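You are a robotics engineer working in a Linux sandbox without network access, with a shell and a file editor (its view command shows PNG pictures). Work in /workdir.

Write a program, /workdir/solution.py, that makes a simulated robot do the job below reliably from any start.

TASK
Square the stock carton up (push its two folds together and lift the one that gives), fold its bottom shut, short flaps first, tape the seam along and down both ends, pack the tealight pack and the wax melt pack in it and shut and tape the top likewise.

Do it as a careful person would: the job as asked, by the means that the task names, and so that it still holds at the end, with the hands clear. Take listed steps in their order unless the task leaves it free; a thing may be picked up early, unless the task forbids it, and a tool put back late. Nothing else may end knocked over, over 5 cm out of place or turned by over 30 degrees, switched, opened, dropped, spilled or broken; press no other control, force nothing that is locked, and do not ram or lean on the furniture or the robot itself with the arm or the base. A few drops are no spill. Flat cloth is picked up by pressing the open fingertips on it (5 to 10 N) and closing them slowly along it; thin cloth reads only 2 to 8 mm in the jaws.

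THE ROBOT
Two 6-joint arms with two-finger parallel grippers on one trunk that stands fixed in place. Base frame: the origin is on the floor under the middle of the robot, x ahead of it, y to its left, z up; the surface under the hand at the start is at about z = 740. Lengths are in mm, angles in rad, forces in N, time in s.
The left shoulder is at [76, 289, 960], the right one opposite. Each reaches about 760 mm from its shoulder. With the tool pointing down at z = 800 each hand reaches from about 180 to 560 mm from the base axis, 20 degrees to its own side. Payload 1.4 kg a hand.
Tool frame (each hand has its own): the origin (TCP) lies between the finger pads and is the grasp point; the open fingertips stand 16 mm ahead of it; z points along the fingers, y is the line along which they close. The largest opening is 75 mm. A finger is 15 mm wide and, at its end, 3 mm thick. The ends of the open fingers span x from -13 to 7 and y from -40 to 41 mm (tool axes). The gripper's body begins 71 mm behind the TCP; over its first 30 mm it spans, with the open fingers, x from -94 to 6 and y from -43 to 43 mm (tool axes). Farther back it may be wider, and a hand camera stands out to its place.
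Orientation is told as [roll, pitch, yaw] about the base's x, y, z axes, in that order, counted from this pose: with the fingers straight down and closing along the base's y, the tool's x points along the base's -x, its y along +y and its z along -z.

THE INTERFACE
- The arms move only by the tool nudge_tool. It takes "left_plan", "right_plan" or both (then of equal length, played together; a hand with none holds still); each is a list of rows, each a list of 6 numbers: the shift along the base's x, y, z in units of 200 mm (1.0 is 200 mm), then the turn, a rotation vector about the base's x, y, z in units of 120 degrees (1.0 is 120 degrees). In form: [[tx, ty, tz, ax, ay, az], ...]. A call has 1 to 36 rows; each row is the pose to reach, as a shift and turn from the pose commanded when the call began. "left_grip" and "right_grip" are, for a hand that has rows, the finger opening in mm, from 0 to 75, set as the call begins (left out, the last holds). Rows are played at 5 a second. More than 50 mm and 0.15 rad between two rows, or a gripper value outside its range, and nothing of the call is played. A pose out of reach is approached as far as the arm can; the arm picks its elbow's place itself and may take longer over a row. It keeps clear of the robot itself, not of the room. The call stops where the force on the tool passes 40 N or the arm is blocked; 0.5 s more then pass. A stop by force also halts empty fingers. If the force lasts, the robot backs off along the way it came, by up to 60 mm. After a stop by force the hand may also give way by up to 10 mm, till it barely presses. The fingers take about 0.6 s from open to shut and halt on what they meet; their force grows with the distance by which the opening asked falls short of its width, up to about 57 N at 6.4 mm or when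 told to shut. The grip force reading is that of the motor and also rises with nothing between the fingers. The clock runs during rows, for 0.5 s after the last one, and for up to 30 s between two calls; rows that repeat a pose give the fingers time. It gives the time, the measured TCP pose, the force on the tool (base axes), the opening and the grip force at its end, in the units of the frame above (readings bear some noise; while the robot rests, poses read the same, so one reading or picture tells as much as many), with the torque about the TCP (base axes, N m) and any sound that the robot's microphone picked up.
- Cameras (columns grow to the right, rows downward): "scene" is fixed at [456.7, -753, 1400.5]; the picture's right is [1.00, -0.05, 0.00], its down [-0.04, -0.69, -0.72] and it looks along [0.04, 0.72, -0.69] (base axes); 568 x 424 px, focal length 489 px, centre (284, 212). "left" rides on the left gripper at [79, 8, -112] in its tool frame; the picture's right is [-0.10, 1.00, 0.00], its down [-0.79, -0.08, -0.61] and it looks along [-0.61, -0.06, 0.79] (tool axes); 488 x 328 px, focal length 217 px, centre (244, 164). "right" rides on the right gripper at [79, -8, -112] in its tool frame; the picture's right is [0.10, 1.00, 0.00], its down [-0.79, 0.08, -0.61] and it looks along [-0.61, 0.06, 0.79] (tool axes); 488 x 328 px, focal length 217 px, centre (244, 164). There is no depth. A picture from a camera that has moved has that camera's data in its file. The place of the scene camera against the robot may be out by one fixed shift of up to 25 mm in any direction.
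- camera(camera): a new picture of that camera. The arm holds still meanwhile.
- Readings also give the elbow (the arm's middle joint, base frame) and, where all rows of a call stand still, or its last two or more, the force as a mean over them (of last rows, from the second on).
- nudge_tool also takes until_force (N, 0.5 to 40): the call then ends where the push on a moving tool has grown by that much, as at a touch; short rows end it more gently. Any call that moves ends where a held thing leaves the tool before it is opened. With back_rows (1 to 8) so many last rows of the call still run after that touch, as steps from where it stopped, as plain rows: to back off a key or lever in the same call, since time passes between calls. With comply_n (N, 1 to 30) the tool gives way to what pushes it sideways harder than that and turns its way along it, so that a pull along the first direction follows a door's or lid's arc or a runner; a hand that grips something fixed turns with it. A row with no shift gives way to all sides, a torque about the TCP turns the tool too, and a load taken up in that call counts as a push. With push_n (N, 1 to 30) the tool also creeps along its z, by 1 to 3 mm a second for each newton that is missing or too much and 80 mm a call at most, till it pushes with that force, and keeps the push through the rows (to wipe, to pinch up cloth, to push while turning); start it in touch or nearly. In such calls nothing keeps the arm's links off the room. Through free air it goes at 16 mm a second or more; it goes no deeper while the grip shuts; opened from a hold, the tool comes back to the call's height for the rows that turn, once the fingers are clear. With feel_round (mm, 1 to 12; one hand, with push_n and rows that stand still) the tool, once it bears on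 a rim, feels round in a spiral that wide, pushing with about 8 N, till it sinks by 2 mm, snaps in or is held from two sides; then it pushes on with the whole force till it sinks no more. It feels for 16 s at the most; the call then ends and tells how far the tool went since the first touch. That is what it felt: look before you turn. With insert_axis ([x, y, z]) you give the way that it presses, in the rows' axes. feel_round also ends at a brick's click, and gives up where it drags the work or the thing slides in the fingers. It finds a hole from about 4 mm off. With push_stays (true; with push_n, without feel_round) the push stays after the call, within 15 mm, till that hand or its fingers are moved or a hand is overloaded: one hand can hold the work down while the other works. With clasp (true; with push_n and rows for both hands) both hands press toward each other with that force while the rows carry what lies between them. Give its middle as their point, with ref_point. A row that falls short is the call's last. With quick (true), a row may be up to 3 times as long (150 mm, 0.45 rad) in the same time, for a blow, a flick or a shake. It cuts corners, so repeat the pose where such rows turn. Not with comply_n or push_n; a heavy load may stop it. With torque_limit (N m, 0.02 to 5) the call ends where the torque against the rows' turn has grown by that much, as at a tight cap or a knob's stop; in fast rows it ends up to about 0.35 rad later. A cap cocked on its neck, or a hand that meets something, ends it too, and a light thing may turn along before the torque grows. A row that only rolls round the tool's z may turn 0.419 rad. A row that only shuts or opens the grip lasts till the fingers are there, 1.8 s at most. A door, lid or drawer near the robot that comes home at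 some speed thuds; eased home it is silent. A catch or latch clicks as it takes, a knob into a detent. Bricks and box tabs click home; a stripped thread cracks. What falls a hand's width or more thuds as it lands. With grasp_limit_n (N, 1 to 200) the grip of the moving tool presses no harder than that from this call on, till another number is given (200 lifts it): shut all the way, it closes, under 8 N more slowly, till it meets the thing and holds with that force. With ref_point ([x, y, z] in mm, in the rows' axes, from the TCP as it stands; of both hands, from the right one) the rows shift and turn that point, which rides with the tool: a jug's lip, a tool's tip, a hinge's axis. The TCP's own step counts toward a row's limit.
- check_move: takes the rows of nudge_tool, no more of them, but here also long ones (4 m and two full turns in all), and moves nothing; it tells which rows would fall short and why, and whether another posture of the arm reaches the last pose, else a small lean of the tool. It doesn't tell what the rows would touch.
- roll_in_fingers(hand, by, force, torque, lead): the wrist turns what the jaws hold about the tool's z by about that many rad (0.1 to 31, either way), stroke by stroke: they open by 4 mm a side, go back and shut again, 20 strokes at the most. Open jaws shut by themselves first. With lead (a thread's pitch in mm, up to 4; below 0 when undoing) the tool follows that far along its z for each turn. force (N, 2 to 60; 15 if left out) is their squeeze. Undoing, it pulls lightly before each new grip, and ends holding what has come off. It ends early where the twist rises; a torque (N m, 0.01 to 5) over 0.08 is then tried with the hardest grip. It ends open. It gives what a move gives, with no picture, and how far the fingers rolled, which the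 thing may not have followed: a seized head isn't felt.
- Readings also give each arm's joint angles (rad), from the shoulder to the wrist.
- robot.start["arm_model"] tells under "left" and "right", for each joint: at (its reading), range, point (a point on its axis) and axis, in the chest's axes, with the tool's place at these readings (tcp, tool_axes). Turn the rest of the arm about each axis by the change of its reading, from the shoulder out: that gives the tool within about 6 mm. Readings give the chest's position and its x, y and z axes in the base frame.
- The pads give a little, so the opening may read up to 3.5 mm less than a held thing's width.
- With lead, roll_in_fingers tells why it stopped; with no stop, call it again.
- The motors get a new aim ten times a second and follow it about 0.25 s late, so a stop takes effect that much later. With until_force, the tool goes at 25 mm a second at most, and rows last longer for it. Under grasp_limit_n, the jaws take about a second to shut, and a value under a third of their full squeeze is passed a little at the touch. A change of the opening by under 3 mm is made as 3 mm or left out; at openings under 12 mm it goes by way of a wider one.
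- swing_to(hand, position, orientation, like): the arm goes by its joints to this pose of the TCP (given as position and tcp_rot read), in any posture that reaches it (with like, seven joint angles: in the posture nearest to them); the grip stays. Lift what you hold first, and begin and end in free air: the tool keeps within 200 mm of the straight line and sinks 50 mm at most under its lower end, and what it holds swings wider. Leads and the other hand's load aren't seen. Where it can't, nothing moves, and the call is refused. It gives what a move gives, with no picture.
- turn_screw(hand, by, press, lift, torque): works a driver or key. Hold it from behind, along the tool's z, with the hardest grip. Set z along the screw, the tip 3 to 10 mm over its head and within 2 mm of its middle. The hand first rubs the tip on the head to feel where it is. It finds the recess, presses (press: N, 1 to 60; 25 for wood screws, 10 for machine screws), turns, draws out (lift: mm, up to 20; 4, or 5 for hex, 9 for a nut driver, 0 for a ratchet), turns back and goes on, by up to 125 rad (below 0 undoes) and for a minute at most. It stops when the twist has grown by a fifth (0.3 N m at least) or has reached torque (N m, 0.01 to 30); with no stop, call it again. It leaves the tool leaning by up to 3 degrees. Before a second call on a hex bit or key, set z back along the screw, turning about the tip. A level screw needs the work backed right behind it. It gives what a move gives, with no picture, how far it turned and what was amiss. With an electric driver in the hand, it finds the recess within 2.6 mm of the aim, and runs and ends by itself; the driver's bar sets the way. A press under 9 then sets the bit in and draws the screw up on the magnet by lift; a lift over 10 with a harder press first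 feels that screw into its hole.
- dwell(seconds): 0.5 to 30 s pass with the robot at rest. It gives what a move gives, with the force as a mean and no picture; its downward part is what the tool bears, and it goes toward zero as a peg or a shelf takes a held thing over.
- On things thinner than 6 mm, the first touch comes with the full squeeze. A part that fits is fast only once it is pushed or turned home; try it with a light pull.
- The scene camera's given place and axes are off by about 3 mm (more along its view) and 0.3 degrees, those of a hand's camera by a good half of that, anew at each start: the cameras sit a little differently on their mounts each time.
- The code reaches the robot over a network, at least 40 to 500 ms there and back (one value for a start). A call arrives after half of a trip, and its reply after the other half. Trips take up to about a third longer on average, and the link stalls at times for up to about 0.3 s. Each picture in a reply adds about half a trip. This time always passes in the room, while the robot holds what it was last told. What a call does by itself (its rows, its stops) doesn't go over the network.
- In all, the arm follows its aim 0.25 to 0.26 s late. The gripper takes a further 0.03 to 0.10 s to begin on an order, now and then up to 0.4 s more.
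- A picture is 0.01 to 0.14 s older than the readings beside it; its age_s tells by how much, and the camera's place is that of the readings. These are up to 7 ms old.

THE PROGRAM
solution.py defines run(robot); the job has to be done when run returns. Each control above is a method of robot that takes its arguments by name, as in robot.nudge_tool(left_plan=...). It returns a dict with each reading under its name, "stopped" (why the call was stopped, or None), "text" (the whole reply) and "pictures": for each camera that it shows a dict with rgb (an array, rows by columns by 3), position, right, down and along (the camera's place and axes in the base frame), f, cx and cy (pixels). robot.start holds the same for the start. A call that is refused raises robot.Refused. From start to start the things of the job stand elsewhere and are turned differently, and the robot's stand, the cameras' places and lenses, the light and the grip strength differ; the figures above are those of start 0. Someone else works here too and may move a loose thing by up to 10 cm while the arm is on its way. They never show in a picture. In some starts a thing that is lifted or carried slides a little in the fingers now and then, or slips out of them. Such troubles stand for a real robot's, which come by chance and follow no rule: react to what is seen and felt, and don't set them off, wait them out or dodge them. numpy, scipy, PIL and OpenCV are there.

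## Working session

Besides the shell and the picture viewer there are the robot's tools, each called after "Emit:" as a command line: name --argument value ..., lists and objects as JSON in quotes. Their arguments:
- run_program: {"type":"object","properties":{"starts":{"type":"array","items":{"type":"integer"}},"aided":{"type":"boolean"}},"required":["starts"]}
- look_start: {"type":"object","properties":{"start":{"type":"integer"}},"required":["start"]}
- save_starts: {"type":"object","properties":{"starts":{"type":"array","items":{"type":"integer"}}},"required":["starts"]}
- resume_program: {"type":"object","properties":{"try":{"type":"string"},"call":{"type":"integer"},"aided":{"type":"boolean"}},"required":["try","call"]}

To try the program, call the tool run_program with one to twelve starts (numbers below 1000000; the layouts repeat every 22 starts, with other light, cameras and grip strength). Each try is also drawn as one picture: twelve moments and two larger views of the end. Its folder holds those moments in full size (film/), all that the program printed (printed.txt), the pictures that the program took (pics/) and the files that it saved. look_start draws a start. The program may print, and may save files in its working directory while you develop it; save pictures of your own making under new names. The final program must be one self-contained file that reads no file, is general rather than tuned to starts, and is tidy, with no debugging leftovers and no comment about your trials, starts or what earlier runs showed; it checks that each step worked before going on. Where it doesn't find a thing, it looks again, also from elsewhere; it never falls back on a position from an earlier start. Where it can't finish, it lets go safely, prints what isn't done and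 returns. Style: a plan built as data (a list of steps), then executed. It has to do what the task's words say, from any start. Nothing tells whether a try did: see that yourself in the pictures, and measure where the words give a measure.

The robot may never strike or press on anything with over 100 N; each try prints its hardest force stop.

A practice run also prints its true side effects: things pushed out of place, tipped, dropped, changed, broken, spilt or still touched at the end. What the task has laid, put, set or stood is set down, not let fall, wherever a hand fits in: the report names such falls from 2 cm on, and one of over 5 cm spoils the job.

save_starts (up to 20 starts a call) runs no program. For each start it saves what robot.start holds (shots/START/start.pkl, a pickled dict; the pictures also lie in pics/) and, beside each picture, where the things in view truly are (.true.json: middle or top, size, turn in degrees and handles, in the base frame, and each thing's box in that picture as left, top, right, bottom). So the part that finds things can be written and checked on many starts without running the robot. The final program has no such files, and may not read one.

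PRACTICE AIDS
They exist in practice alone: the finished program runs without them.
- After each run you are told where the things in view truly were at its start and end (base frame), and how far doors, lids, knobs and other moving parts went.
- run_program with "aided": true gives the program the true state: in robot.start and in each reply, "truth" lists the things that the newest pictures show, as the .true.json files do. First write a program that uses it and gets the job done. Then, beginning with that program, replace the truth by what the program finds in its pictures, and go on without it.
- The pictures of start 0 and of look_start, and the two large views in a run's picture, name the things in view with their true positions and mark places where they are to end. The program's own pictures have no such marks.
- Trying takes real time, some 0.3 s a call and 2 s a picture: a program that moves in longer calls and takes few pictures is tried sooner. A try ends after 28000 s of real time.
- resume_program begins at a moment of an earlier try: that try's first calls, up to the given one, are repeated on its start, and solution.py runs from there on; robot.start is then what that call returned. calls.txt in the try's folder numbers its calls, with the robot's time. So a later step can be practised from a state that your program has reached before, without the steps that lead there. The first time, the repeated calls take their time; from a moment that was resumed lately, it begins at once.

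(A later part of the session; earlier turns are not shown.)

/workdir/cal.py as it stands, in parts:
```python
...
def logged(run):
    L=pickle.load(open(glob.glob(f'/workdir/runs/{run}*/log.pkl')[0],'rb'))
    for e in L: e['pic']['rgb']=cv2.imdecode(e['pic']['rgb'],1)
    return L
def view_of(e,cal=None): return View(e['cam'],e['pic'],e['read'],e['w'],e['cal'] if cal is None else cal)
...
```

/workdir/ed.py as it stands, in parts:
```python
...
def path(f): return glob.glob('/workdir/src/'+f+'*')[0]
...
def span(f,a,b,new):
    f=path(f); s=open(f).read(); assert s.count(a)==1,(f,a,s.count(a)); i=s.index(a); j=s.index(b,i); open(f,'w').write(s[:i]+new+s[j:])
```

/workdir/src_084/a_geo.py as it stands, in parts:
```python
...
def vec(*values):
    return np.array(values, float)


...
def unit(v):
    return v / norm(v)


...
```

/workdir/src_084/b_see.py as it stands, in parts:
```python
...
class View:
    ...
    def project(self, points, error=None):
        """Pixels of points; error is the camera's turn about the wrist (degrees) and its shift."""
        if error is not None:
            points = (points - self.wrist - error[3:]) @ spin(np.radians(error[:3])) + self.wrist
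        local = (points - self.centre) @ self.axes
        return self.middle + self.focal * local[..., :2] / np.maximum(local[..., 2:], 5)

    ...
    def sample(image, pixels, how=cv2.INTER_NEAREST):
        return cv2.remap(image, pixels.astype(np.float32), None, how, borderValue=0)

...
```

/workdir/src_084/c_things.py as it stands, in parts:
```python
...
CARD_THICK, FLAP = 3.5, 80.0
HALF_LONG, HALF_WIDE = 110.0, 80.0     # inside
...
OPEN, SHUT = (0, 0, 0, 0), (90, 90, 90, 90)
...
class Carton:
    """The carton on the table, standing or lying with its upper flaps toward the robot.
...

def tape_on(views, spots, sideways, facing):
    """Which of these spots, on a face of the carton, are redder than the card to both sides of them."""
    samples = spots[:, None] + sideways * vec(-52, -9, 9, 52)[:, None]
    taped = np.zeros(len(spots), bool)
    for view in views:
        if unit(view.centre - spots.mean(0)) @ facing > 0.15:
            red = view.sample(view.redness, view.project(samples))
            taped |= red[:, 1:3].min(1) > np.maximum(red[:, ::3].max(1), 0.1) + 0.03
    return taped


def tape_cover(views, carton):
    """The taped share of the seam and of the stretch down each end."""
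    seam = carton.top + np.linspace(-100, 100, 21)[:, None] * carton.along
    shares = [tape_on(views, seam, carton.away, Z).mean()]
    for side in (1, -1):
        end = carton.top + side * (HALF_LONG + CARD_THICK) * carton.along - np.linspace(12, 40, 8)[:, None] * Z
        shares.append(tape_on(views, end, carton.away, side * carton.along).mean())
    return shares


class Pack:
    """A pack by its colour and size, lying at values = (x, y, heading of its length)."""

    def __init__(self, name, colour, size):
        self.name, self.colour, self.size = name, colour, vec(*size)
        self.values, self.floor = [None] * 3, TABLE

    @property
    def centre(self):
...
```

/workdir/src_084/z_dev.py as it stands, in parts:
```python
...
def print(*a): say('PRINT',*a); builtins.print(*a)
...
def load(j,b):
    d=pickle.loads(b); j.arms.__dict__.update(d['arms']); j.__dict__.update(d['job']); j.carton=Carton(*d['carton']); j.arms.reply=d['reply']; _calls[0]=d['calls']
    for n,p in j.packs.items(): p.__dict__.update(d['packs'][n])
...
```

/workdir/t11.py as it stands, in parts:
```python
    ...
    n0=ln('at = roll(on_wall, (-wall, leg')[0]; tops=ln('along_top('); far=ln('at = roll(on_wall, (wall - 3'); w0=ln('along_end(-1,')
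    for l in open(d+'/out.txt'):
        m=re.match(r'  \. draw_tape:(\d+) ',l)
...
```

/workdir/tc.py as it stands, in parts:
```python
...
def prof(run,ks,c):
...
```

View /workdir/v/a.png

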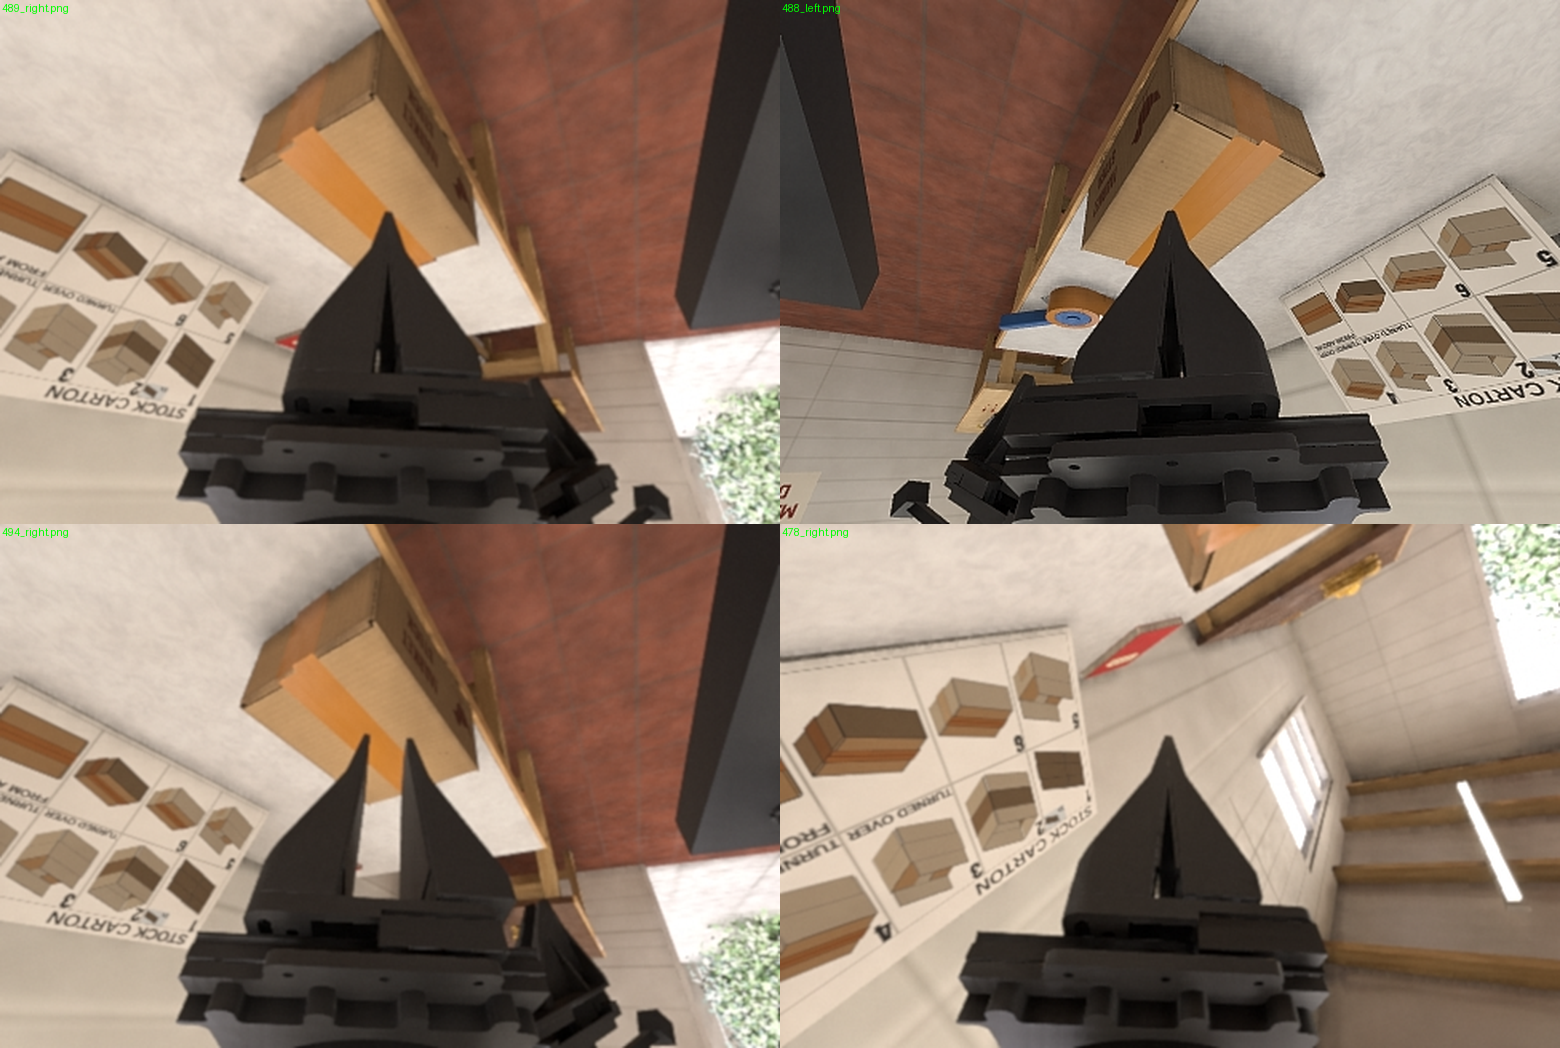

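```bash
cd /workdir && cat src/b_see.py | sed -n 1,110p; cat src/z_dev.py | sed -n 1,133p | grep -n "tape" ; ls t*.py
```

```text
# ---------------------------------------------------------------- seeing

HIDDEN, DARK, PALE, FLOOR, CARD, ORANGE, YELLOW, TEAL, BLUE = range(9)
CORNERS = np.array(list(itertools.product((-1, 1), repeat=3)), float)
FINGER = [(5, 16, 3), (-7, 16, 3), (-92, -65, 26), (-92, -78, 26), (7, -78, 26)]  # x, z, thickness
CALIBRATION_SPREAD = np.tile([0.7, 0.5, 0.6, 1.5, 2.0, 2.5, 2.0, 2.0, 2.0], 2)   # joints, then the camera's mount
GOOD_FIT = 0.7


def block(centre, a, b, c):
    """Corners of a block with these half edges."""
    return centre + CORNERS @ np.array([a, b, c])


def chroma(rgb):
    """Log ratios red to green and green to blue, and the brightness, all against the table's white."""
    image = cv2.GaussianBlur(rgb, (0, 0), 0.8) + 4
    red, green, blue = np.log(image).transpose(2, 0, 1)
    a, b, light = red - green, green - blue, image[..., 1]
    white = (abs(a - 0.04) < 0.07) & (abs(b - 0.06) < 0.08) & (light > 0.6 * np.percentile(light, 98))
    if white.sum() < 1000:
        return a - 0.04, b - 0.06, light / 200
    return a - np.median(a[white]), b - np.median(b[white]), light / np.percentile(light[white], 70)


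def colour_classes(a, b, light):
    classes = np.full(a.shape, DARK, np.uint8)
    classes[(abs(a) < 0.15) & (abs(b) < 0.17) & (light > 0.42)] = PALE
    classes[(a > 0.2) & (b < 0.8 * a)] = FLOOR
    classes[(a > 0.08) & (b > 0.15) & (b >= 0.8 * a)] = CARD
    classes[(a > 0.33) & (b > 0.55)] = ORANGE
    classes[(a > 0.05) & (b > 0.6) & (b > 2.7 * a)] = YELLOW
    classes[(a < -0.25) & (abs(b) < 0.17)] = TEAL
    classes[(a < -0.15) & (b < -0.17)] = BLUE
    return classes


class View:
    """A hand camera's picture, sorted into colour classes, and where it was taken from."""

    def __init__(self, hand, picture, read_pose, opening, calibration):
        self.hand, self.rgb = hand, np.asarray(picture["rgb"], np.float32)
        self.focal, self.middle = picture["f"], vec(picture["cx"], picture["cy"]) - 0.5
        self.joints = inverse(hand, read_pose)[0]
        self.mount = read_pose[1].T @ (vec(*picture["position"]) - read_pose[0])
        self.mount_axes = read_pose[1].T @ np.column_stack([picture["right"], picture["down"], picture["along"]])
        self.place(calibration)
        self.redness, yellowness, self.light = chroma(self.rgb)
        self.classes = colour_classes(self.redness, yellowness, self.light)
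        own = [np.array([(x, s * (opening / 2 + k * t), z) for x, z, t in FINGER for k in (0, 1)]) for s in (-1, 1)]
        own.append(block(vec(-44, 0, -86), 50 * X, 43 * Y, 15 * Z))
        fingers = cv2.dilate(self.outline([part @ self.pose[1].T + self.pose[0] for part in own]), np.ones((5, 5)))
        self.classes[(fingers > 0) & (self.classes <= PALE)] = HIDDEN

    def place(self, calibration):
        """Sets the camera's place from the arm's joint offsets (degrees) and the shift of its mount."""
        self.pose, points, axes = chain(self.hand, self.joints + np.radians(calibration[:6]))
        p, R = self.pose
        self.centre, self.axes, self.wrist = p + R @ (self.mount + calibration[6:]), R @ self.mount_axes, points[-1]
        levers = np.block([[axes.T, np.zeros((3, 3))], [np.radians(np.cross(axes, self.wrist - points)).T, R]])
        self.levers = np.hstack([levers * (self.hand == hand) for hand in HANDS])

    def project(self, points, error=None):
        """Pixels of points; error is the camera's turn about the wrist (degrees) and its shift."""
        if error is not None:
            points = (points - self.wrist - error[3:]) @ spin(np.radians(error[:3])) + self.wrist
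        local = (points - self.centre) @ self.axes
        return self.middle + self.focal * local[..., :2] / np.maximum(local[..., 2:], 5)

    def outline(self, parts, error=None):
        mask = np.zeros(self.rgb.shape[:2], np.uint8)
        for part in parts:
            hull = cv2.convexHull(np.round(self.project(part, error) * 8).astype(np.int32))
            cv2.fillConvexPoly(mask, hull, 1, shift=3)
        return mask

    @staticmethod
    def sample(image, pixels, how=cv2.INTER_NEAREST):
        return cv2.remap(image, pixels.astype(np.float32), None, how, borderValue=0)

    def evidence(self, own, ground):
        """1 where a pixel has a thing's colour, -1 where it has that of the ground, else 0."""
        return np.isin(self.classes, own).astype(np.float32) - np.isin(self.classes, ground)

    def match_edges(self, own, ground, parts, error, reach):
        """Pairs points on the outline of convex parts with the nearest edge between their colours and the ground.

        Gives the points (as two corners and a share), their normals, the edges' pixels and how many points show.
        """
        corners = self.project(np.vstack(parts), error)
        pairs, share, start = [], [], 0
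        for part in parts:
            hull = start + cv2.convexHull(corners[start:start + len(part)].astype(np.float32), returnPoints=False)[:, 0]
            for pair in zip(hull, np.roll(hull, -1)):
                n = min(round(norm(corners[pair[1]] - corners[pair[0]]) / 5), 80)
                pairs += [pair] * n
                share += [(k + 0.5) / n for k in range(n)]
            start += len(part)
        pairs, share = np.array(pairs or [(0, 1)]), np.array(share or [0.5])[:, None]
        sides = corners[pairs[:, 1]] - corners[pairs[:, 0]]
        points = corners[pairs[:, 0]] + share * sides
        normals = sides[:, ::-1] * vec(1, -1) / (np.linalg.norm(sides, axis=1, keepdims=True) + 1e-9)

        def across(image, middles, steps, how=cv2.INTER_NEAREST):
            return self.sample(image, middles[:, None] + normals[:, None] * steps[:, None], how)

        outer = ~across(self.outline(parts, error), points, vec(2, 4)).any(1)
        shows = outer & (across(self.classes, points, vec(-3, 3)) > DARK).all(1)
26:    if w.startswith(('draw_tape','carry_back')):
28:        o=f" read{I(A.T@(p+R@ROLLER-c.top))}{np.degrees(np.arctan2(-x[0],-x[2])):.0f}"; g=T.get('blue tape gun')
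33:    if C and w.startswith(('draw_tape','hold_down','crease','fold_top','fold_long','leave','push_short','put_in')):
94:    v,q=locate(views,gun_model,[None]*3 if s.gun is None else s.gun,vec(30,30,15),360,15); t=_truth.get('blue tape gun')
99:    _ss0(s,lean); v=View(RIGHT,s.arms.robot.pic['pictures'][RIGHT],s.arms.reading(RIGHT),s.arms.opening(RIGHT),s.arms.calibration[RIGHT]); held=gun_in_hand(v.pose,lean); t=_truth.get('blue tape gun')
102:_tc0=tape_cover
103:def tape_cover(views,carton):
104:    r=_tc0(views,carton); say(' tape',np.round(r,2).tolist(),[(n,{k:v for k,v in t.items() if k not in('name','box')}) for n,t in _truth.items() if 'tape' in n and 'gun' not in n]); return [1,1,1] if TRUST_TAPE else r
122:                C=true_carton(list(T.values())); say(' err carton',I(job.carton.centre-C['c']),'%.1f'%wrap(job.carton.yaw-C['yaw']),*[(I(v[:2]-vec(*T[n]['centre'][:2])),round(float(wrap(v[2]-T[n]['yaw'],180)),1)) for n,v in [(p.name,p.values) for p in job.packs.values()]+[('blue tape gun',job.gun)] if n in T])
t1.py
t10.py
t11.py
t5.py
t6.py
t7.py
t8.py
t9.py
tab.py
tab2.py
tape.py
tc.py
```

```bash
cd /workdir && sed -n 1,95p src/c_things.py; sed -n 160,218p src/c_things.py
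```

```text
# ---------------------------------------------------------------- the things

GROUND = (PALE, FLOOR)
CARD_THICK, FLAP = 3.5, 80.0
HALF_LONG, HALF_WIDE = 110.0, 80.0     # inside
SHORT_HINGE, LONG_HINGE = 47.0, 51.0   # from the carton's middle
OPEN, SHUT = (0, 0, 0, 0), (90, 90, 90, 90)
FLAT = 88.0                            # the skew of the flat carton


def carton_parts(skew, upper, lower):
    """Walls and flaps with x along the carton, y across it and z toward the upper flaps.

    Flap angles count inward from open, in the order +x, -x, +y, -y.
    """
    wide, out, t = vec(sin(skew), cos(skew), 0), vec(cos(skew), -sin(skew), 0), CARD_THICK / 2
    walls = [(s * HALF_LONG * X, s * out, HALF_WIDE * wide, SHORT_HINGE) for s in (1, -1)]
    walls += [(s * HALF_WIDE * wide, s * Y, HALF_LONG * X, LONG_HINGE) for s in (1, -1)]
    parts = []
    for (inner, outward, along, hinge), *angles in zip(walls, upper, lower):
        parts.append(block(inner + t * outward, along, t * outward, hinge * Z))
        for end, angle in zip((Z, -Z), angles):
            a, b = cos(angle) * end - sin(angle) * outward, sin(angle) * end + cos(angle) * outward
            parts.append(block(inner + hinge * end + FLAP / 2 * a + t * b, 0.985 * along, FLAP / 2 * a, t * b))
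    return parts


class Carton:
    """The carton on the table, standing or lying with its upper flaps toward the robot.

    At yaw 0 it runs from right to left; its upper flaps then come as left, right, near, far.
    """

    def __init__(self, values, standing, lower):
        self.values, self.standing, self.lower = np.array(values, float), standing, lower
        self.yaw, self.skew, self.flaps = self.values[2], self.values[3], self.values[4:]
        self.along = rot(Z, self.yaw) @ Y
        self.away = np.cross(self.along, Z)
        up = Z if standing else -self.away
        axes = np.column_stack([self.along, np.cross(up, self.along), up])
        parts = np.array(carton_parts(self.skew, self.flaps, lower)) @ axes.T
        base = parts if standing else parts[::3]
        self.centre = vec(*self.values[:2], TABLE - base[..., 2].min())
        self.parts = list(parts + self.centre)
        self.top = self.centre + (LONG_HINGE + CARD_THICK) * Z

    def model(self, values):
        return [((CARD, ORANGE), GROUND, Carton(values, self.standing, self.lower).parts)]

    def beside(self, point):
        """How far a point lies outside the walls, seen from above."""
        offset = point - self.centre
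        return max(abs(offset @ self.along) - HALF_LONG, abs(offset @ self.away) - HALF_WIDE)

    def changed(self, place=None, yaw=None, skew=None, flaps=None, standing=None, lower=None):
        """The carton as it should be after a step."""
        def pick(new, old):
            return old if new is None else new
        values = np.r_[pick(place, self.centre)[:2], pick(yaw, self.yaw), pick(skew, self.skew), pick(flaps, self.flaps)]
        return Carton(values, pick(standing, self.standing), pick(lower, self.lower))


def read_flaps(views, carton):
    """The upper flaps' angles that best fill the carton's outline; flaps that don't show keep theirs."""
    evidence = [view.evidence((CARD, ORANGE), GROUND) for view in views]
    flaps = carton.flaps.copy()

    def score(index, angle):
        parts = carton.changed(flaps=np.where(np.arange(4) == index, angle, flaps)).parts
        return sum(image[view.outline(parts) > 0].sum() for view, image in zip(views, evidence))

    for index in (2, 3, 0, 1):
        flaps[index] = max([flaps[index], *range(-15, 91, 15)],
                           key=lambda angle: score(index, angle) - 6 * abs(angle - carton.flaps[index]))
    return flaps


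def find_carton(views, expected):
    """The carton as the views show it, and how well it agrees with them."""
    spread = vec(30, 30, 15, 1 if expected.skew > 80 else 8, *[8 if expected.standing else 1] * 4)
    values, agreement = locate(views, expected.model, expected.values, spread)
    if expected.standing:
        values[4:] = read_flaps(views, Carton(values, True, expected.lower))
        values, agreement = fit(views, expected.model, values, spread, reaches=(12, 8, 4, 4))
    return Carton(values, expected.standing, expected.lower), agreement


def slot_darkness(views, carton):
    """How dark the flat carton is where the slots of its upper layer lie if it is the way round that it is given."""
    spots = np.array([[carton.centre + (30 + a) * carton.along + f * carton.away + 4 * Z for a in np.arange(-8, 9.0)]
                      for f in (-115, -100, -85, -70, 70, 85, 100, 115)])
    dips = []
    for view in views:

    def find(self, views):
        """Looks for it as it lay, and then tipped over."""
        for _ in range(2):
            values, agreement = locate(views, self.model, self.values, vec(30, 30, 30), pitch=15)
            if agreement > 0.55:
                self.values = values
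                return True
            self.tip_over()
        return False

    def tip_over(self):
        self.size = self.size[[0, 2, 1]]

    def distance(self, point):
        """How far a point lies from the pack, seen from above."""
        offset = point - self.centre
        beyond = abs(vec(offset @ self.axis, offset @ np.cross(Z, self.axis))) - self.size[:2] / 2
        return norm(np.maximum(beyond, 0))


# The tape gun lies on its side: x runs from the handle to the roller, z across the tape.
GUN_MIDDLE, GUN_WEIGHT, HANDLE_WIDTH = TABLE + 29, 3.9, 20.0
ROLLER, ROLLER_RADIUS = vec(141.5, -50.5, 0), 12.0
GUN_GRIP, GUN_MASS = vec(-55, -17, -7), vec(15, -17, -7)
RING = np.array([(cos(a), sin(a), 0) for a in range(0, 360, 18)])
ROLL = np.vstack([vec(37, 9.5, z) + 53 * RING for z in (-26, 24.5)])
CORE = vec(37, 9.5, 24) + 37 * RING
HANDLE = block(vec(-87, -17.5, 0), 65 * X, 9.5 * Y, 15 * Z)


def gun_lying(values):
    return vec(*values[:2], GUN_MIDDLE), rot(Z, values[2])


def slipped(gun, slip):
    """The gun after it has slid along its x and z and sagged about the fingers."""
    p, R = gun
    return swung((p + R @ vec(slip[0], 0, slip[1]), R), p + R @ GUN_GRIP, rot(R[:, 1], slip[2]))


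def gun_model(values):
    return gun_parts(gun_lying(values))


def gun_parts(gun):
    p, R = gun
    return [((BLUE,), GROUND, [HANDLE @ R.T + p]), ((BLUE,), (ORANGE, CARD), [CORE @ R.T + p]),
            ((ORANGE, CARD), GROUND, [ROLL @ R.T + p])]


def gun_shows_blue(views, values):
    """Whether the handle and the roll's core are seen where a gun lying there would have them."""
    def share(view, part):
        inside = view.outline([part @ R.T + p]) > 0
        return (view.classes[inside] == BLUE).sum() / max(inside.sum(), 1)

    p, R = gun_lying(values)
    return all(max(share(view, part) for view in views) > 0.35 for part in (HANDLE, CORE))
```

```bash
cd /workdir && cat tc.py; cat src/z_dev.py | sed -n 36,133p | cut -c1-260
```

```text
from cal import *
def prof(run,ks,c):
    L=logged(run)
    for k in ks:
        v=view_of(L[k]); 
        for side in(1,-1):
            end=c.top+side*113.5*c.along-np.arange(8,100,8.)[:,None]*Z
            if unit(v.centre-end.mean(0))@(side*c.along)>0.15:
                r=v.sample(v.redness,v.project(end[:,None]+c.away*vec(-52,-9,9,52)[:,None]))
                print(k,side,'facing %.2f'%(unit(v.centre-end.mean(0))@(side*c.along)),'tape',(100*r[:,1:3].min(1)).round().astype(int),'card',(100*r[:,::3].max(1)).round().astype(int))
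if __name__=='__main__': prof('065_start7',(116,117),Carton([480,-10,4,0,*SHUT],True,SHUT))
    return o
_go0=Arms.go
def _go(s,paths,*a,**k):
    w=where()
    for h,p in paths.items():
        m=min(inverse(h,x)[1] for x in (p if isinstance(p,list) else [p]))
        if m<0: say('  !! reach',w,h,'%.2f'%m,[np.round(inverse(h,x)[0],2).tolist() for x in (p if isinstance(p,list) else [p]) if inverse(h,x)[1]==m][:1])
    s.where=w; s.stops=[]
    try: return _go0(s,paths,*a,**k)
    finally:
        o=f"{w} c{_calls[0]} t{s.reply['time_s']:.0f}"
        for h in paths: o+=f" |{h[0].upper()}{I(s.pose(h)[0])} e{I(s.pose(h)[0]-s.aim[h][0])} F{I(s.reply[h+'_force'])} w{s.opening(h):.1f}/{s.squeeze(h):.0f}"
        try: o+=extra(s,w)
        except Exception as e: o+=' ?'+repr(e)[:40]
        if s.stops and not s.reply['stopped']: o+=' brushed '+','.join(s.stops)
        say('  .',o,' '.join(l[:170] for l in s.reply['text'].split('\n') if not re.match(r'(left_|right_|time_s|chest|left joints|right joints|stops so far)',l)))
Arms.go=_go
_play0=Arms.play
def _play(s,*a):
    r=_play0(s,*a)
    if r: s.stops.append(r[11:30])
    return r
Arms.play=_play
_look0=Arms.look
def _look(s,*hands):
    out=[]; w=where(); _truth.clear()
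    for h in hands:
        out+=_look0(s,h); r=s.robot.pic
        for t in r.get('truth') or []: _truth[t['name']]=t
        p=dict(r['pictures'][h]); p['rgb']=cv2.imencode('.png',np.asarray(p['rgb'],np.uint8))[1]
        _log.append(dict(cam=h,where=w,call=_calls[0],pic=p,read=s.reading(h),w=s.opening(h),cal=s.calibration[h].copy(),truth=r.get('truth')))
    return out
if not os.environ.get('DRY'): Arms.look=_look
def truth_line():
    C=true_carton(list(_truth.values())) if _truth else None
    if C is None: return ''
    f=lambda v:'/'.join('-' if x is None else '%.0f'%x for x in v)
    return f"TRUE {I(C['c'])} yaw {C['yaw']:.0f} up {I(100*C['R'][:,2])} a {C['a']:.0f} top {f(C['up'])} bot {f(C['lo'])}"
_fc0=find_carton
def find_carton(views,expected):
    c,q=_fc0(views,expected)
    say(f" carton #{len(_log)-1} {sys._getframe(1).f_code.co_name[:4]} q{q:.2f} {I(c.centre)} yaw {c.yaw:.0f} skew {c.skew:.0f} {I(c.flaps)}",truth_line()); return c,q
_fit0=fit
def fit(views,model,guess,spread,*a,**k):
    r=_fit0(views,model,guess,spread,*a,**k)
    if sys._getframe(1).f_code.co_name=='confirm_carton': say(f" conf #{len(_log)-1} q{r[1]:.2f} {I(r[0]-guess)}",truth_line())
    return r
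_pf0=Pack.find
def _pf(s,views):
    v,q=locate(views,s.model,s.values,vec(30,30,30),pitch=15); ok=_pf0(s,views); t=_truth.get(s.name)
    say(f" {s.name} #{len(_log)-1} q{q:.2f} {I(v)}",t and f"TRUE {I(t['centre'])} {t['yaw']} tilt {t['tilt']}"); return ok
if not os.environ.get('DRY'): Pack.find=_pf
_sa0=Pack.sits_at
def _sa(s,v,seat):
    ok=_sa0(s,v,seat); t=_truth.get(s.name); say(f" seat #{len(_log)-1} {ok}",t and I(v.pose[1].T@(t['centre']-v.pose[0]))); return ok
Pack.sits_at=_sa
_fg0=Job.find_gun
def _fg(s,views):
    v,q=locate(views,gun_model,[None]*3 if s.gun is None else s.gun,vec(30,30,15),360,15); t=_truth.get('blue tape gun')
    say(f" gun #{len(_log)-1} q{q:.2f} {I(v)}",t and f"TRUE {I(t['centre'])} {t['yaw']} tilt {t['tilt']}"); return _fg0(s,views)
if not os.environ.get('DRY'): Job.find_gun=_fg
_ss0=Job.see_slip
def _ss(s,lean):
    _ss0(s,lean); v=View(RIGHT,s.arms.robot.pic['pictures'][RIGHT],s.arms.reading(RIGHT),s.arms.opening(RIGHT),s.arms.calibration[RIGHT]); held=gun_in_hand(v.pose,lean); t=_truth.get('blue tape gun')
    say(f" slip #{len(_log)-1} {I(s.slip)} q{fit([v],lambda x:gun_parts(slipped(held,x)),s.slip,vec(6,4,10))[1]:.2f}",t and f"TRUE centre {I(held[1].T@(t['centre']-held[0]))} handle {I(held[1].T@(t['handles'][0]-held[0]))} tilt {t['tilt']}")
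if not os.environ.get('DRY'): Job.see_slip=_ss
_tc0=tape_cover
def tape_cover(views,carton):
    r=_tc0(views,carton); say(' tape',np.round(r,2).tolist(),[(n,{k:v for k,v in t.items() if k not in('name','box')}) for n,t in _truth.items() if 'tape' in n and 'gun' not in n]); return [1,1,1] if TRUST_TAPE else r
def dump(j):
    a=j.arms; c=j.carton
    return pickle.dumps(dict(arms={k:getattr(a,k) for k in('calibration','slack','sent','aim','adrift','asked')},reply={k:v for k,v in a.reply.items() if k not in('pictures','truth')},job={k:getattr(j,k) for k in('gun','gun_home','edge')},
        packs={n:dict(p.__dict__) for n,p in j.packs.items()},carton=c and (c.values,c.standing,c.lower),calls=_calls[0]))
def load(j,b):
    d=pickle.loads(b); j.arms.__dict__.update(d['arms']); j.__dict__.update(d['job']); j.carton=Carton(*d['carton']); j.arms.reply=d['reply']; _calls[0]=d['calls']
    for n,p in j.packs.items(): p.__dict__.update(d['packs'][n])
def save(): pickle.dump(_log,open('log.pkl','wb')); pickle.dump(_states,open('states.pkl','wb'))
def wrapped(i,name,step):
    def f(job,*a):
        if RESUME and _job[0] is None: load(job,pickle.load(open(f'/workdir/runs/{RESUME[0]}/states.pkl','rb'))[RESUME[1]])
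        _job[0]=job; _states.setdefault(i,dump(job)); save()
        say(f"== {i} {name} call {_calls[0]} t{job.arms.reply['time_s']:.0f} real {time.time()-_t0:.0f} cpu {time.process_time():.0f}")
        step(job,*a)
        if i==0:
            say(' cal',job.arms.calibration,'edge',job.edge); T={t['name']:t for e in _log for t in e['truth'] or []}
            if T:
                C=true_carton(list(T.values())); say(' err carton',I(job.carton.centre-C['c']),'%.1f'%wrap(job.carton.yaw-C['yaw']),*[(I(v[:2]-vec(*T[n]['centre'][:2])),round(float(wrap(v[2]-T[n]['yaw'],180)),1)) for n,v in [(p.name,p.values) for p in job.pack
    return f
_run0=run; _t0=time.time()
def run(robot):
    steps=[(n,wrapped(i,n,s),*a) for i,(n,s,*a) in enumerate(PLAN)]
    PLAN[:]=steps[RESUME[1] if RESUME else 0:LAST+1]
    try: _run0(Counted(robot))
    except Exception: say(traceback.format_exc()); raise
    finally:
        if _job[0]: _states.setdefault(LAST+1,dump(_job[0]))
        save(); say('== end call',_calls[0],'real %.0f'%(time.time()-_t0))
RESUME=None; LAST=99; TRUST_TAPE=True
```

```bash
cd /workdir && cat cal.py | head -40; cat > t12.py <<'E'
from tc import *
prof('084_start224',(118,119),Carton([468,-34,-2,-4,*SHUT],True,SHUT))
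L=logged('084_start224')
c=Carton([468,-34,-2,-4,*SHUT],True,SHUT)
v=view_of(L[119])
for d in (12,24,36):
    end=c.top-113.5*c.along-d*Z
    r=v.sample(v.redness,v.project((end+c.away*np.arange(-70,71,7.)[:,None])[None]))
    print(d,(100*r[0]).round().astype(int))
E
python3 t12.py
```

```text
import pickle,glob,json,sys
exec(''.join(open('/workdir/src/'+f).read() for f in('a_geo.py','b_see.py','c_things.py')))
exec(open('/workdir/src/y_truth.py').read())
from PIL import Image
np.set_printoptions(precision=1,suppress=True,linewidth=200)
def pose_of(st,h): return vec(*st[h+'_position']),Rotation.from_euler('xyz',st[h+'_tcp_rot']).as_matrix()@DOWN
def draw(v,groups,err=None,col=(0,255,0),im=None):
    im=np.clip(v.rgb,0,255).astype(np.uint8).copy() if im is None else im
    for g in groups:
        cs,_=cv2.findContours(v.outline(g[-1],err),cv2.RETR_LIST,cv2.CHAIN_APPROX_NONE); cv2.drawContours(im,cs,-1,col,1)
    return im
def sheet(ims,out='/workdir/v/a.png',cols=3,s=1):
    h=max(i.shape[0] for i in ims);w=max(i.shape[1] for i in ims)
    W=np.zeros((h*((len(ims)+cols-1)//cols),w*cols,3),np.uint8)
    for j,i in enumerate(ims): W[(j//cols)*h:(j//cols)*h+i.shape[0],(j%cols)*w:(j%cols)*w+i.shape[1]]=i
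    if s!=1: W=cv2.resize(W,None,fx=s,fy=s,interpolation=cv2.INTER_CUBIC if s>1 else cv2.INTER_AREA)
    Image.fromarray(W).save(out)
PAL=np.array([(0,0,0),(60,60,60),(230,230,230),(120,30,30),(170,130,80),(255,120,0),(255,255,0),(0,170,170),(0,0,255)],np.uint8)
def logged(run):
    L=pickle.load(open(glob.glob(f'/workdir/runs/{run}*/log.pkl')[0],'rb'))
    for e in L: e['pic']['rgb']=cv2.imdecode(e['pic']['rgb'],1)
    return L
def view_of(e,cal=None): return View(e['cam'],e['pic'],e['read'],e['w'],e['cal'] if cal is None else cal)
def true_groups(things):
    G=[]; T={t['name']:t for t in things}; C=true_carton(things)
    if C: G.append(((CARD,ORANGE),GROUND,C['parts']))
    for p in (Pack('tealight pack',YELLOW,(125,46,40)),Pack('wax melt pack',TEAL,(95,54,36))):
        if p.name in T: t=T[p.name]; p.floor=t['centre'][2]-p.size[2]/2; G+=p.model([*t['centre'][:2],t['yaw']])
    if 'blue tape gun' in T and T['blue tape gun']['centre'][2]<775: t=T['blue tape gun']; G+=gun_model([*t['centre'][:2],t['yaw']])
    return G
118 1 facing 0.32 tape [31 32 32 32 32 32 32 33 31 31 31 22] card [21 21 21 21 21 21 21 21 21 20 20 20]
119 -1 facing 0.36 tape [21 23 23 24 23 23 25 24 24 24 25 21] card [21 21 22 21 22 22 22 22 22 21 21 20]
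12 [23 21 17 19 19 20 20 20 20 24 32 33 33 32 33 28 22 21 21 21 19]
24 [23 21 20 21 21 21 21 22 21 25 32 31 32 31 31 28 22 22 21 21 19]
36 [23 22 21 22 21 21 22 22 22 26 31 31 32 30 30 28 22 22 21 22 20]
```

```bash
cd /workdir && cat > e.py <<'E'
from ed import *
span('c','def tape_on(','class Pack:','''def tape_on(views, spots, sideways, facing):
    """The share of these spots, on a face of the carton, at or near which a band is redder than the card beside it."""
    taped = np.zeros(len(spots), bool)
    for view, aside in itertools.product(views, (-12, 0, 12)):
        if unit(view.centre - spots.mean(0)) @ facing > 0.15:
            samples = spots[:, None] + sideways * (aside + vec(-52, -9, 9, 52))[:, None]
            red = view.sample(view.redness, view.project(samples))
            taped |= red[:, 1:3].min(1) > np.maximum(red[:, ::3].max(1), 0.1) + 0.035
    return taped.mean()


def tape_cover(views, carton):
    """The taped share of the seam and of the stretch down each end."""
    seam = carton.top + np.linspace(-100, 100, 21)[:, None] * carton.along
    shares = [tape_on(views, seam, carton.away, Z)]
    for side in (1, -1):
        end = carton.top + side * (HALF_LONG + CARD_THICK) * carton.along - np.linspace(12, 40, 8)[:, None] * Z
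        shares.append(tape_on(views, end, carton.away, side * carton.along))
    return shares


''')
E
cat ed.py; python3 e.py; sed -n 108,136p src/c_things.py
cat > t12.py <<'E'
from cal import *
import re,os
for d in sorted(glob.glob('runs/0[78]*_start*')):
    if not os.path.exists(d+'/log.pkl') or not os.path.exists(d+'/out.txt'): continue
    lines=open(d+'/out.txt').read().split('\n'); L=None; last=None; out=[]
    for l in lines:
        m=re.match(r' carton #(\d+) \S+ q\S+ \((-?\d+),(-?\d+),\d+\) yaw (-?\d+) skew (-?\d+)',l)
        if m: last=[int(x) for x in m.groups()]
        if l.startswith(' tape [') and last:
            L=L or logged(os.path.basename(d)+'/../'+os.path.basename(d)) if False else (L or pickle.load(open(d+'/log.pkl','rb')))
            vs=[]
            for k in (last[0]-1,last[0]):
                e=dict(L[k]); e['pic']=dict(e['pic']); e['pic']['rgb']=cv2.imdecode(e['pic']['rgb'],1); vs.append(view_of(e))
            r=np.round(tape_cover(vs,Carton([*last[1:],*SHUT],True,SHUT)),2).tolist()
            old=l[6:l.index(']')+1]
            if old!='[1.0, 1.0, 1.0]' or r!=[1,1,1]: out.append((old,r))
    if out: print(d,out)
E
python3 t12.py
```

```text
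import glob
def path(f): return glob.glob('/workdir/src/'+f+'*')[0]
def sub(f,a,b):
    f=path(f); s=open(f).read(); assert s.count(a)==1,(f,a,s.count(a)); open(f,'w').write(s.replace(a,b))
def span(f,a,b,new):
    f=path(f); s=open(f).read(); assert s.count(a)==1,(f,a,s.count(a)); i=s.index(a); j=s.index(b,i); open(f,'w').write(s[:i]+new+s[j:])
    return xs[np.argmax(np.cumsum(balance))]


def tape_on(views, spots, sideways, facing):
    """The share of these spots, on a face of the carton, at or near which a band is redder than the card beside it."""
    taped = np.zeros(len(spots), bool)
    for view, aside in itertools.product(views, (-12, 0, 12)):
        if unit(view.centre - spots.mean(0)) @ facing > 0.15:
            samples = spots[:, None] + sideways * (aside + vec(-52, -9, 9, 52))[:, None]
            red = view.sample(view.redness, view.project(samples))
            taped |= red[:, 1:3].min(1) > np.maximum(red[:, ::3].max(1), 0.1) + 0.035
    return taped.mean()


def tape_cover(views, carton):
    """The taped share of the seam and of the stretch down each end."""
    seam = carton.top + np.linspace(-100, 100, 21)[:, None] * carton.along
    shares = [tape_on(views, seam, carton.away, Z)]
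    for side in (1, -1):
        end = carton.top + side * (HALF_LONG + CARD_THICK) * carton.along - np.linspace(12, 40, 8)[:, None] * Z
        shares.append(tape_on(views, end, carton.away, side * carton.along))
    return shares


class Pack:
    """A pack by its colour and size, lying at values = (x, y, heading of its length)."""

    def __init__(self, name, colour, size):
        self.name, self.colour, self.size = name, colour, vec(*size)
runs/070_start12 [('[1.0, 1.0, 1.0]', [0.19, 0.0, 0.0])]
runs/070_start16 [('[1.0, 1.0, 1.0]', [0.14, 0.0, 0.0])]
runs/070_start17 [('[1.0, 1.0, 1.0]', [0.1, 0.0, 0.0]), ('[0.0, 0.0, 0.0]', [0.0, 0.0, 0.0])]
runs/070_start18 [('[1.0, 1.0, 1.0]', [0.14, 0.0, 0.0])]
runs/070_start19 [('[1.0, 1.0, 1.0]', [0.14, 0.0, 0.0])]
runs/070_start20 [('[1.0, 1.0, 1.0]', [0.19, 0.0, 0.0])]
runs/070_start21 [('[1.0, 1.0, 1.0]', [0.14, 0.0, 0.0])]
runs/074_start110 [('[1.0, 1.0, 1.0]', [0.1, 0.0, 0.0])]
runs/074_start111 [('[1.0, 1.0, 1.0]', [0.14, 0.0, 0.0])]
runs/074_start112 [('[1.0, 1.0, 1.0]', [0.1, 0.0, 0.0])]
runs/074_start113 [('[1.0, 1.0, 1.0]', [0.19, 0.0, 0.0])]
runs/074_start114 [('[1.0, 1.0, 1.0]', [0.19, 0.0, 0.0])]
runs/074_start115 [('[1.0, 1.0, 1.0]', [0.19, 0.0, 0.0])]
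runs/074_start116 [('[1.0, 1.0, 1.0]', [0.19, 0.0, 0.0])]
runs/074_start117 [('[1.0, 1.0, 1.0]', [0.14, 0.0, 0.0])]
runs/074_start118 [('[1.0, 1.0, 1.0]', [0.19, 0.0, 0.0])]
runs/074_start119 [('[1.0, 1.0, 1.0]', [0.14, 0.0, 0.0])]
runs/074_start121 [('[1.0, 1.0, 1.0]', [0.14, 0.0, 0.0]), ('[1.0, 0.0, 1.0]', [1.0, 0.0, 1.0])]
runs/074_start122 [('[1.0, 1.0, 1.0]', [0.19, 0.0, 0.0])]
runs/084_start220 [('[1.0, 1.0, 1.0]', [0.14, 0.0, 0.0])]
runs/084_start221 [('[1.0, 1.0, 1.0]', [0.1, 0.0, 0.0])]
runs/084_start222 [('[1.0, 1.0, 1.0]', [0.14, 0.0, 0.0])]
runs/084_start223 [('[1.0, 1.0, 1.0]', [0.19, 0.0, 0.0])]
runs/084_start224 [('[1.0, 1.0, 1.0]', [0.14, 0.0, 0.0]), ('[1.0, 1.0, 0.12]', [1.0, 1.0, 1.0]), ('[1.0, 1.0, 0.75]', [1.0, 1.0, 1.0])]
runs/084_start225 [('[1.0, 1.0, 1.0]', [0.14, 0.0, 0.0])]
runs/084_start226 [('[1.0, 1.0, 1.0]', [0.19, 0.0, 0.0])]
runs/084_start227 [('[1.0, 1.0, 1.0]', [0.14, 0.0, 0.0])]
runs/084_start228 [('[1.0, 1.0, 1.0]', [0.14, 0.0, 0.0])]
runs/084_start229 [('[1.0, 1.0, 1.0]', [0.14, 0.0, 0.0])]
runs/084_start230 [('[1.0, 1.0, 1.0]', [0.1, 0.0, 0.0])]
runs/084_start231 [('[1.0, 1.0, 1.0]', [0.14, 0.0, 0.0])]
```

```bash
cd /workdir && sed -i 's/(-?\\d+),\\d+\\) yaw/(-?\\d+),(\\d+)\\) yaw/; s/Carton(\[\*last\[1:\],\*SHUT\],True,SHUT)/Carton([*last[1:3],*last[4:],*SHUT],True,SHUT if last[3]<810 else OPEN)/' t12.py && python3 t12.py; grep -n "PRINT" runs/084_start*/out.txt | cut -c1-160
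```

```text
runs/070_start17 [('[0.0, 0.0, 0.0]', [0.0, 0.0, 0.0])]
runs/074_start121 [('[1.0, 0.0, 1.0]', [1.0, 0.0, 1.0])]
runs/084_start224 [('[1.0, 1.0, 0.12]', [1.0, 1.0, 1.0]), ('[1.0, 1.0, 0.75]', [1.0, 1.0, 1.0])]
runs/084_start220/out.txt:71:PRINT Could not lay the tape gun ready: stopped in row 4 (right hand): the held thing left the tool; the commanded pose is now the 
runs/084_start221/out.txt:246:PRINT Could not pack the tealight pack: something is in the fingers' way
runs/084_start222/out.txt:18:PRINT Could not set the packs aside: stopped in row 4 (left hand): the held thing left the tool; the commanded pose is now the meas
runs/084_start222/out.txt:362:PRINT Could not tape the top: the tape gun has sagged in the fingers
runs/084_start222/out.txt:386:PRINT Could not tape the top: stopped in row 7 (right hand): the held thing left the tool; the commanded pose is now the measured 
runs/084_start224/out.txt:408:PRINT Could not tape the top: the tape doesn't cover the seam and both ends
runs/084_start225/out.txt:18:PRINT Could not set the packs aside: stopped in row 4 (left hand): the held thing left the tool; the commanded pose is now the meas
runs/084_start230/out.txt:271:PRINT Could not pack the wax melt pack: something is in the fingers' way
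```

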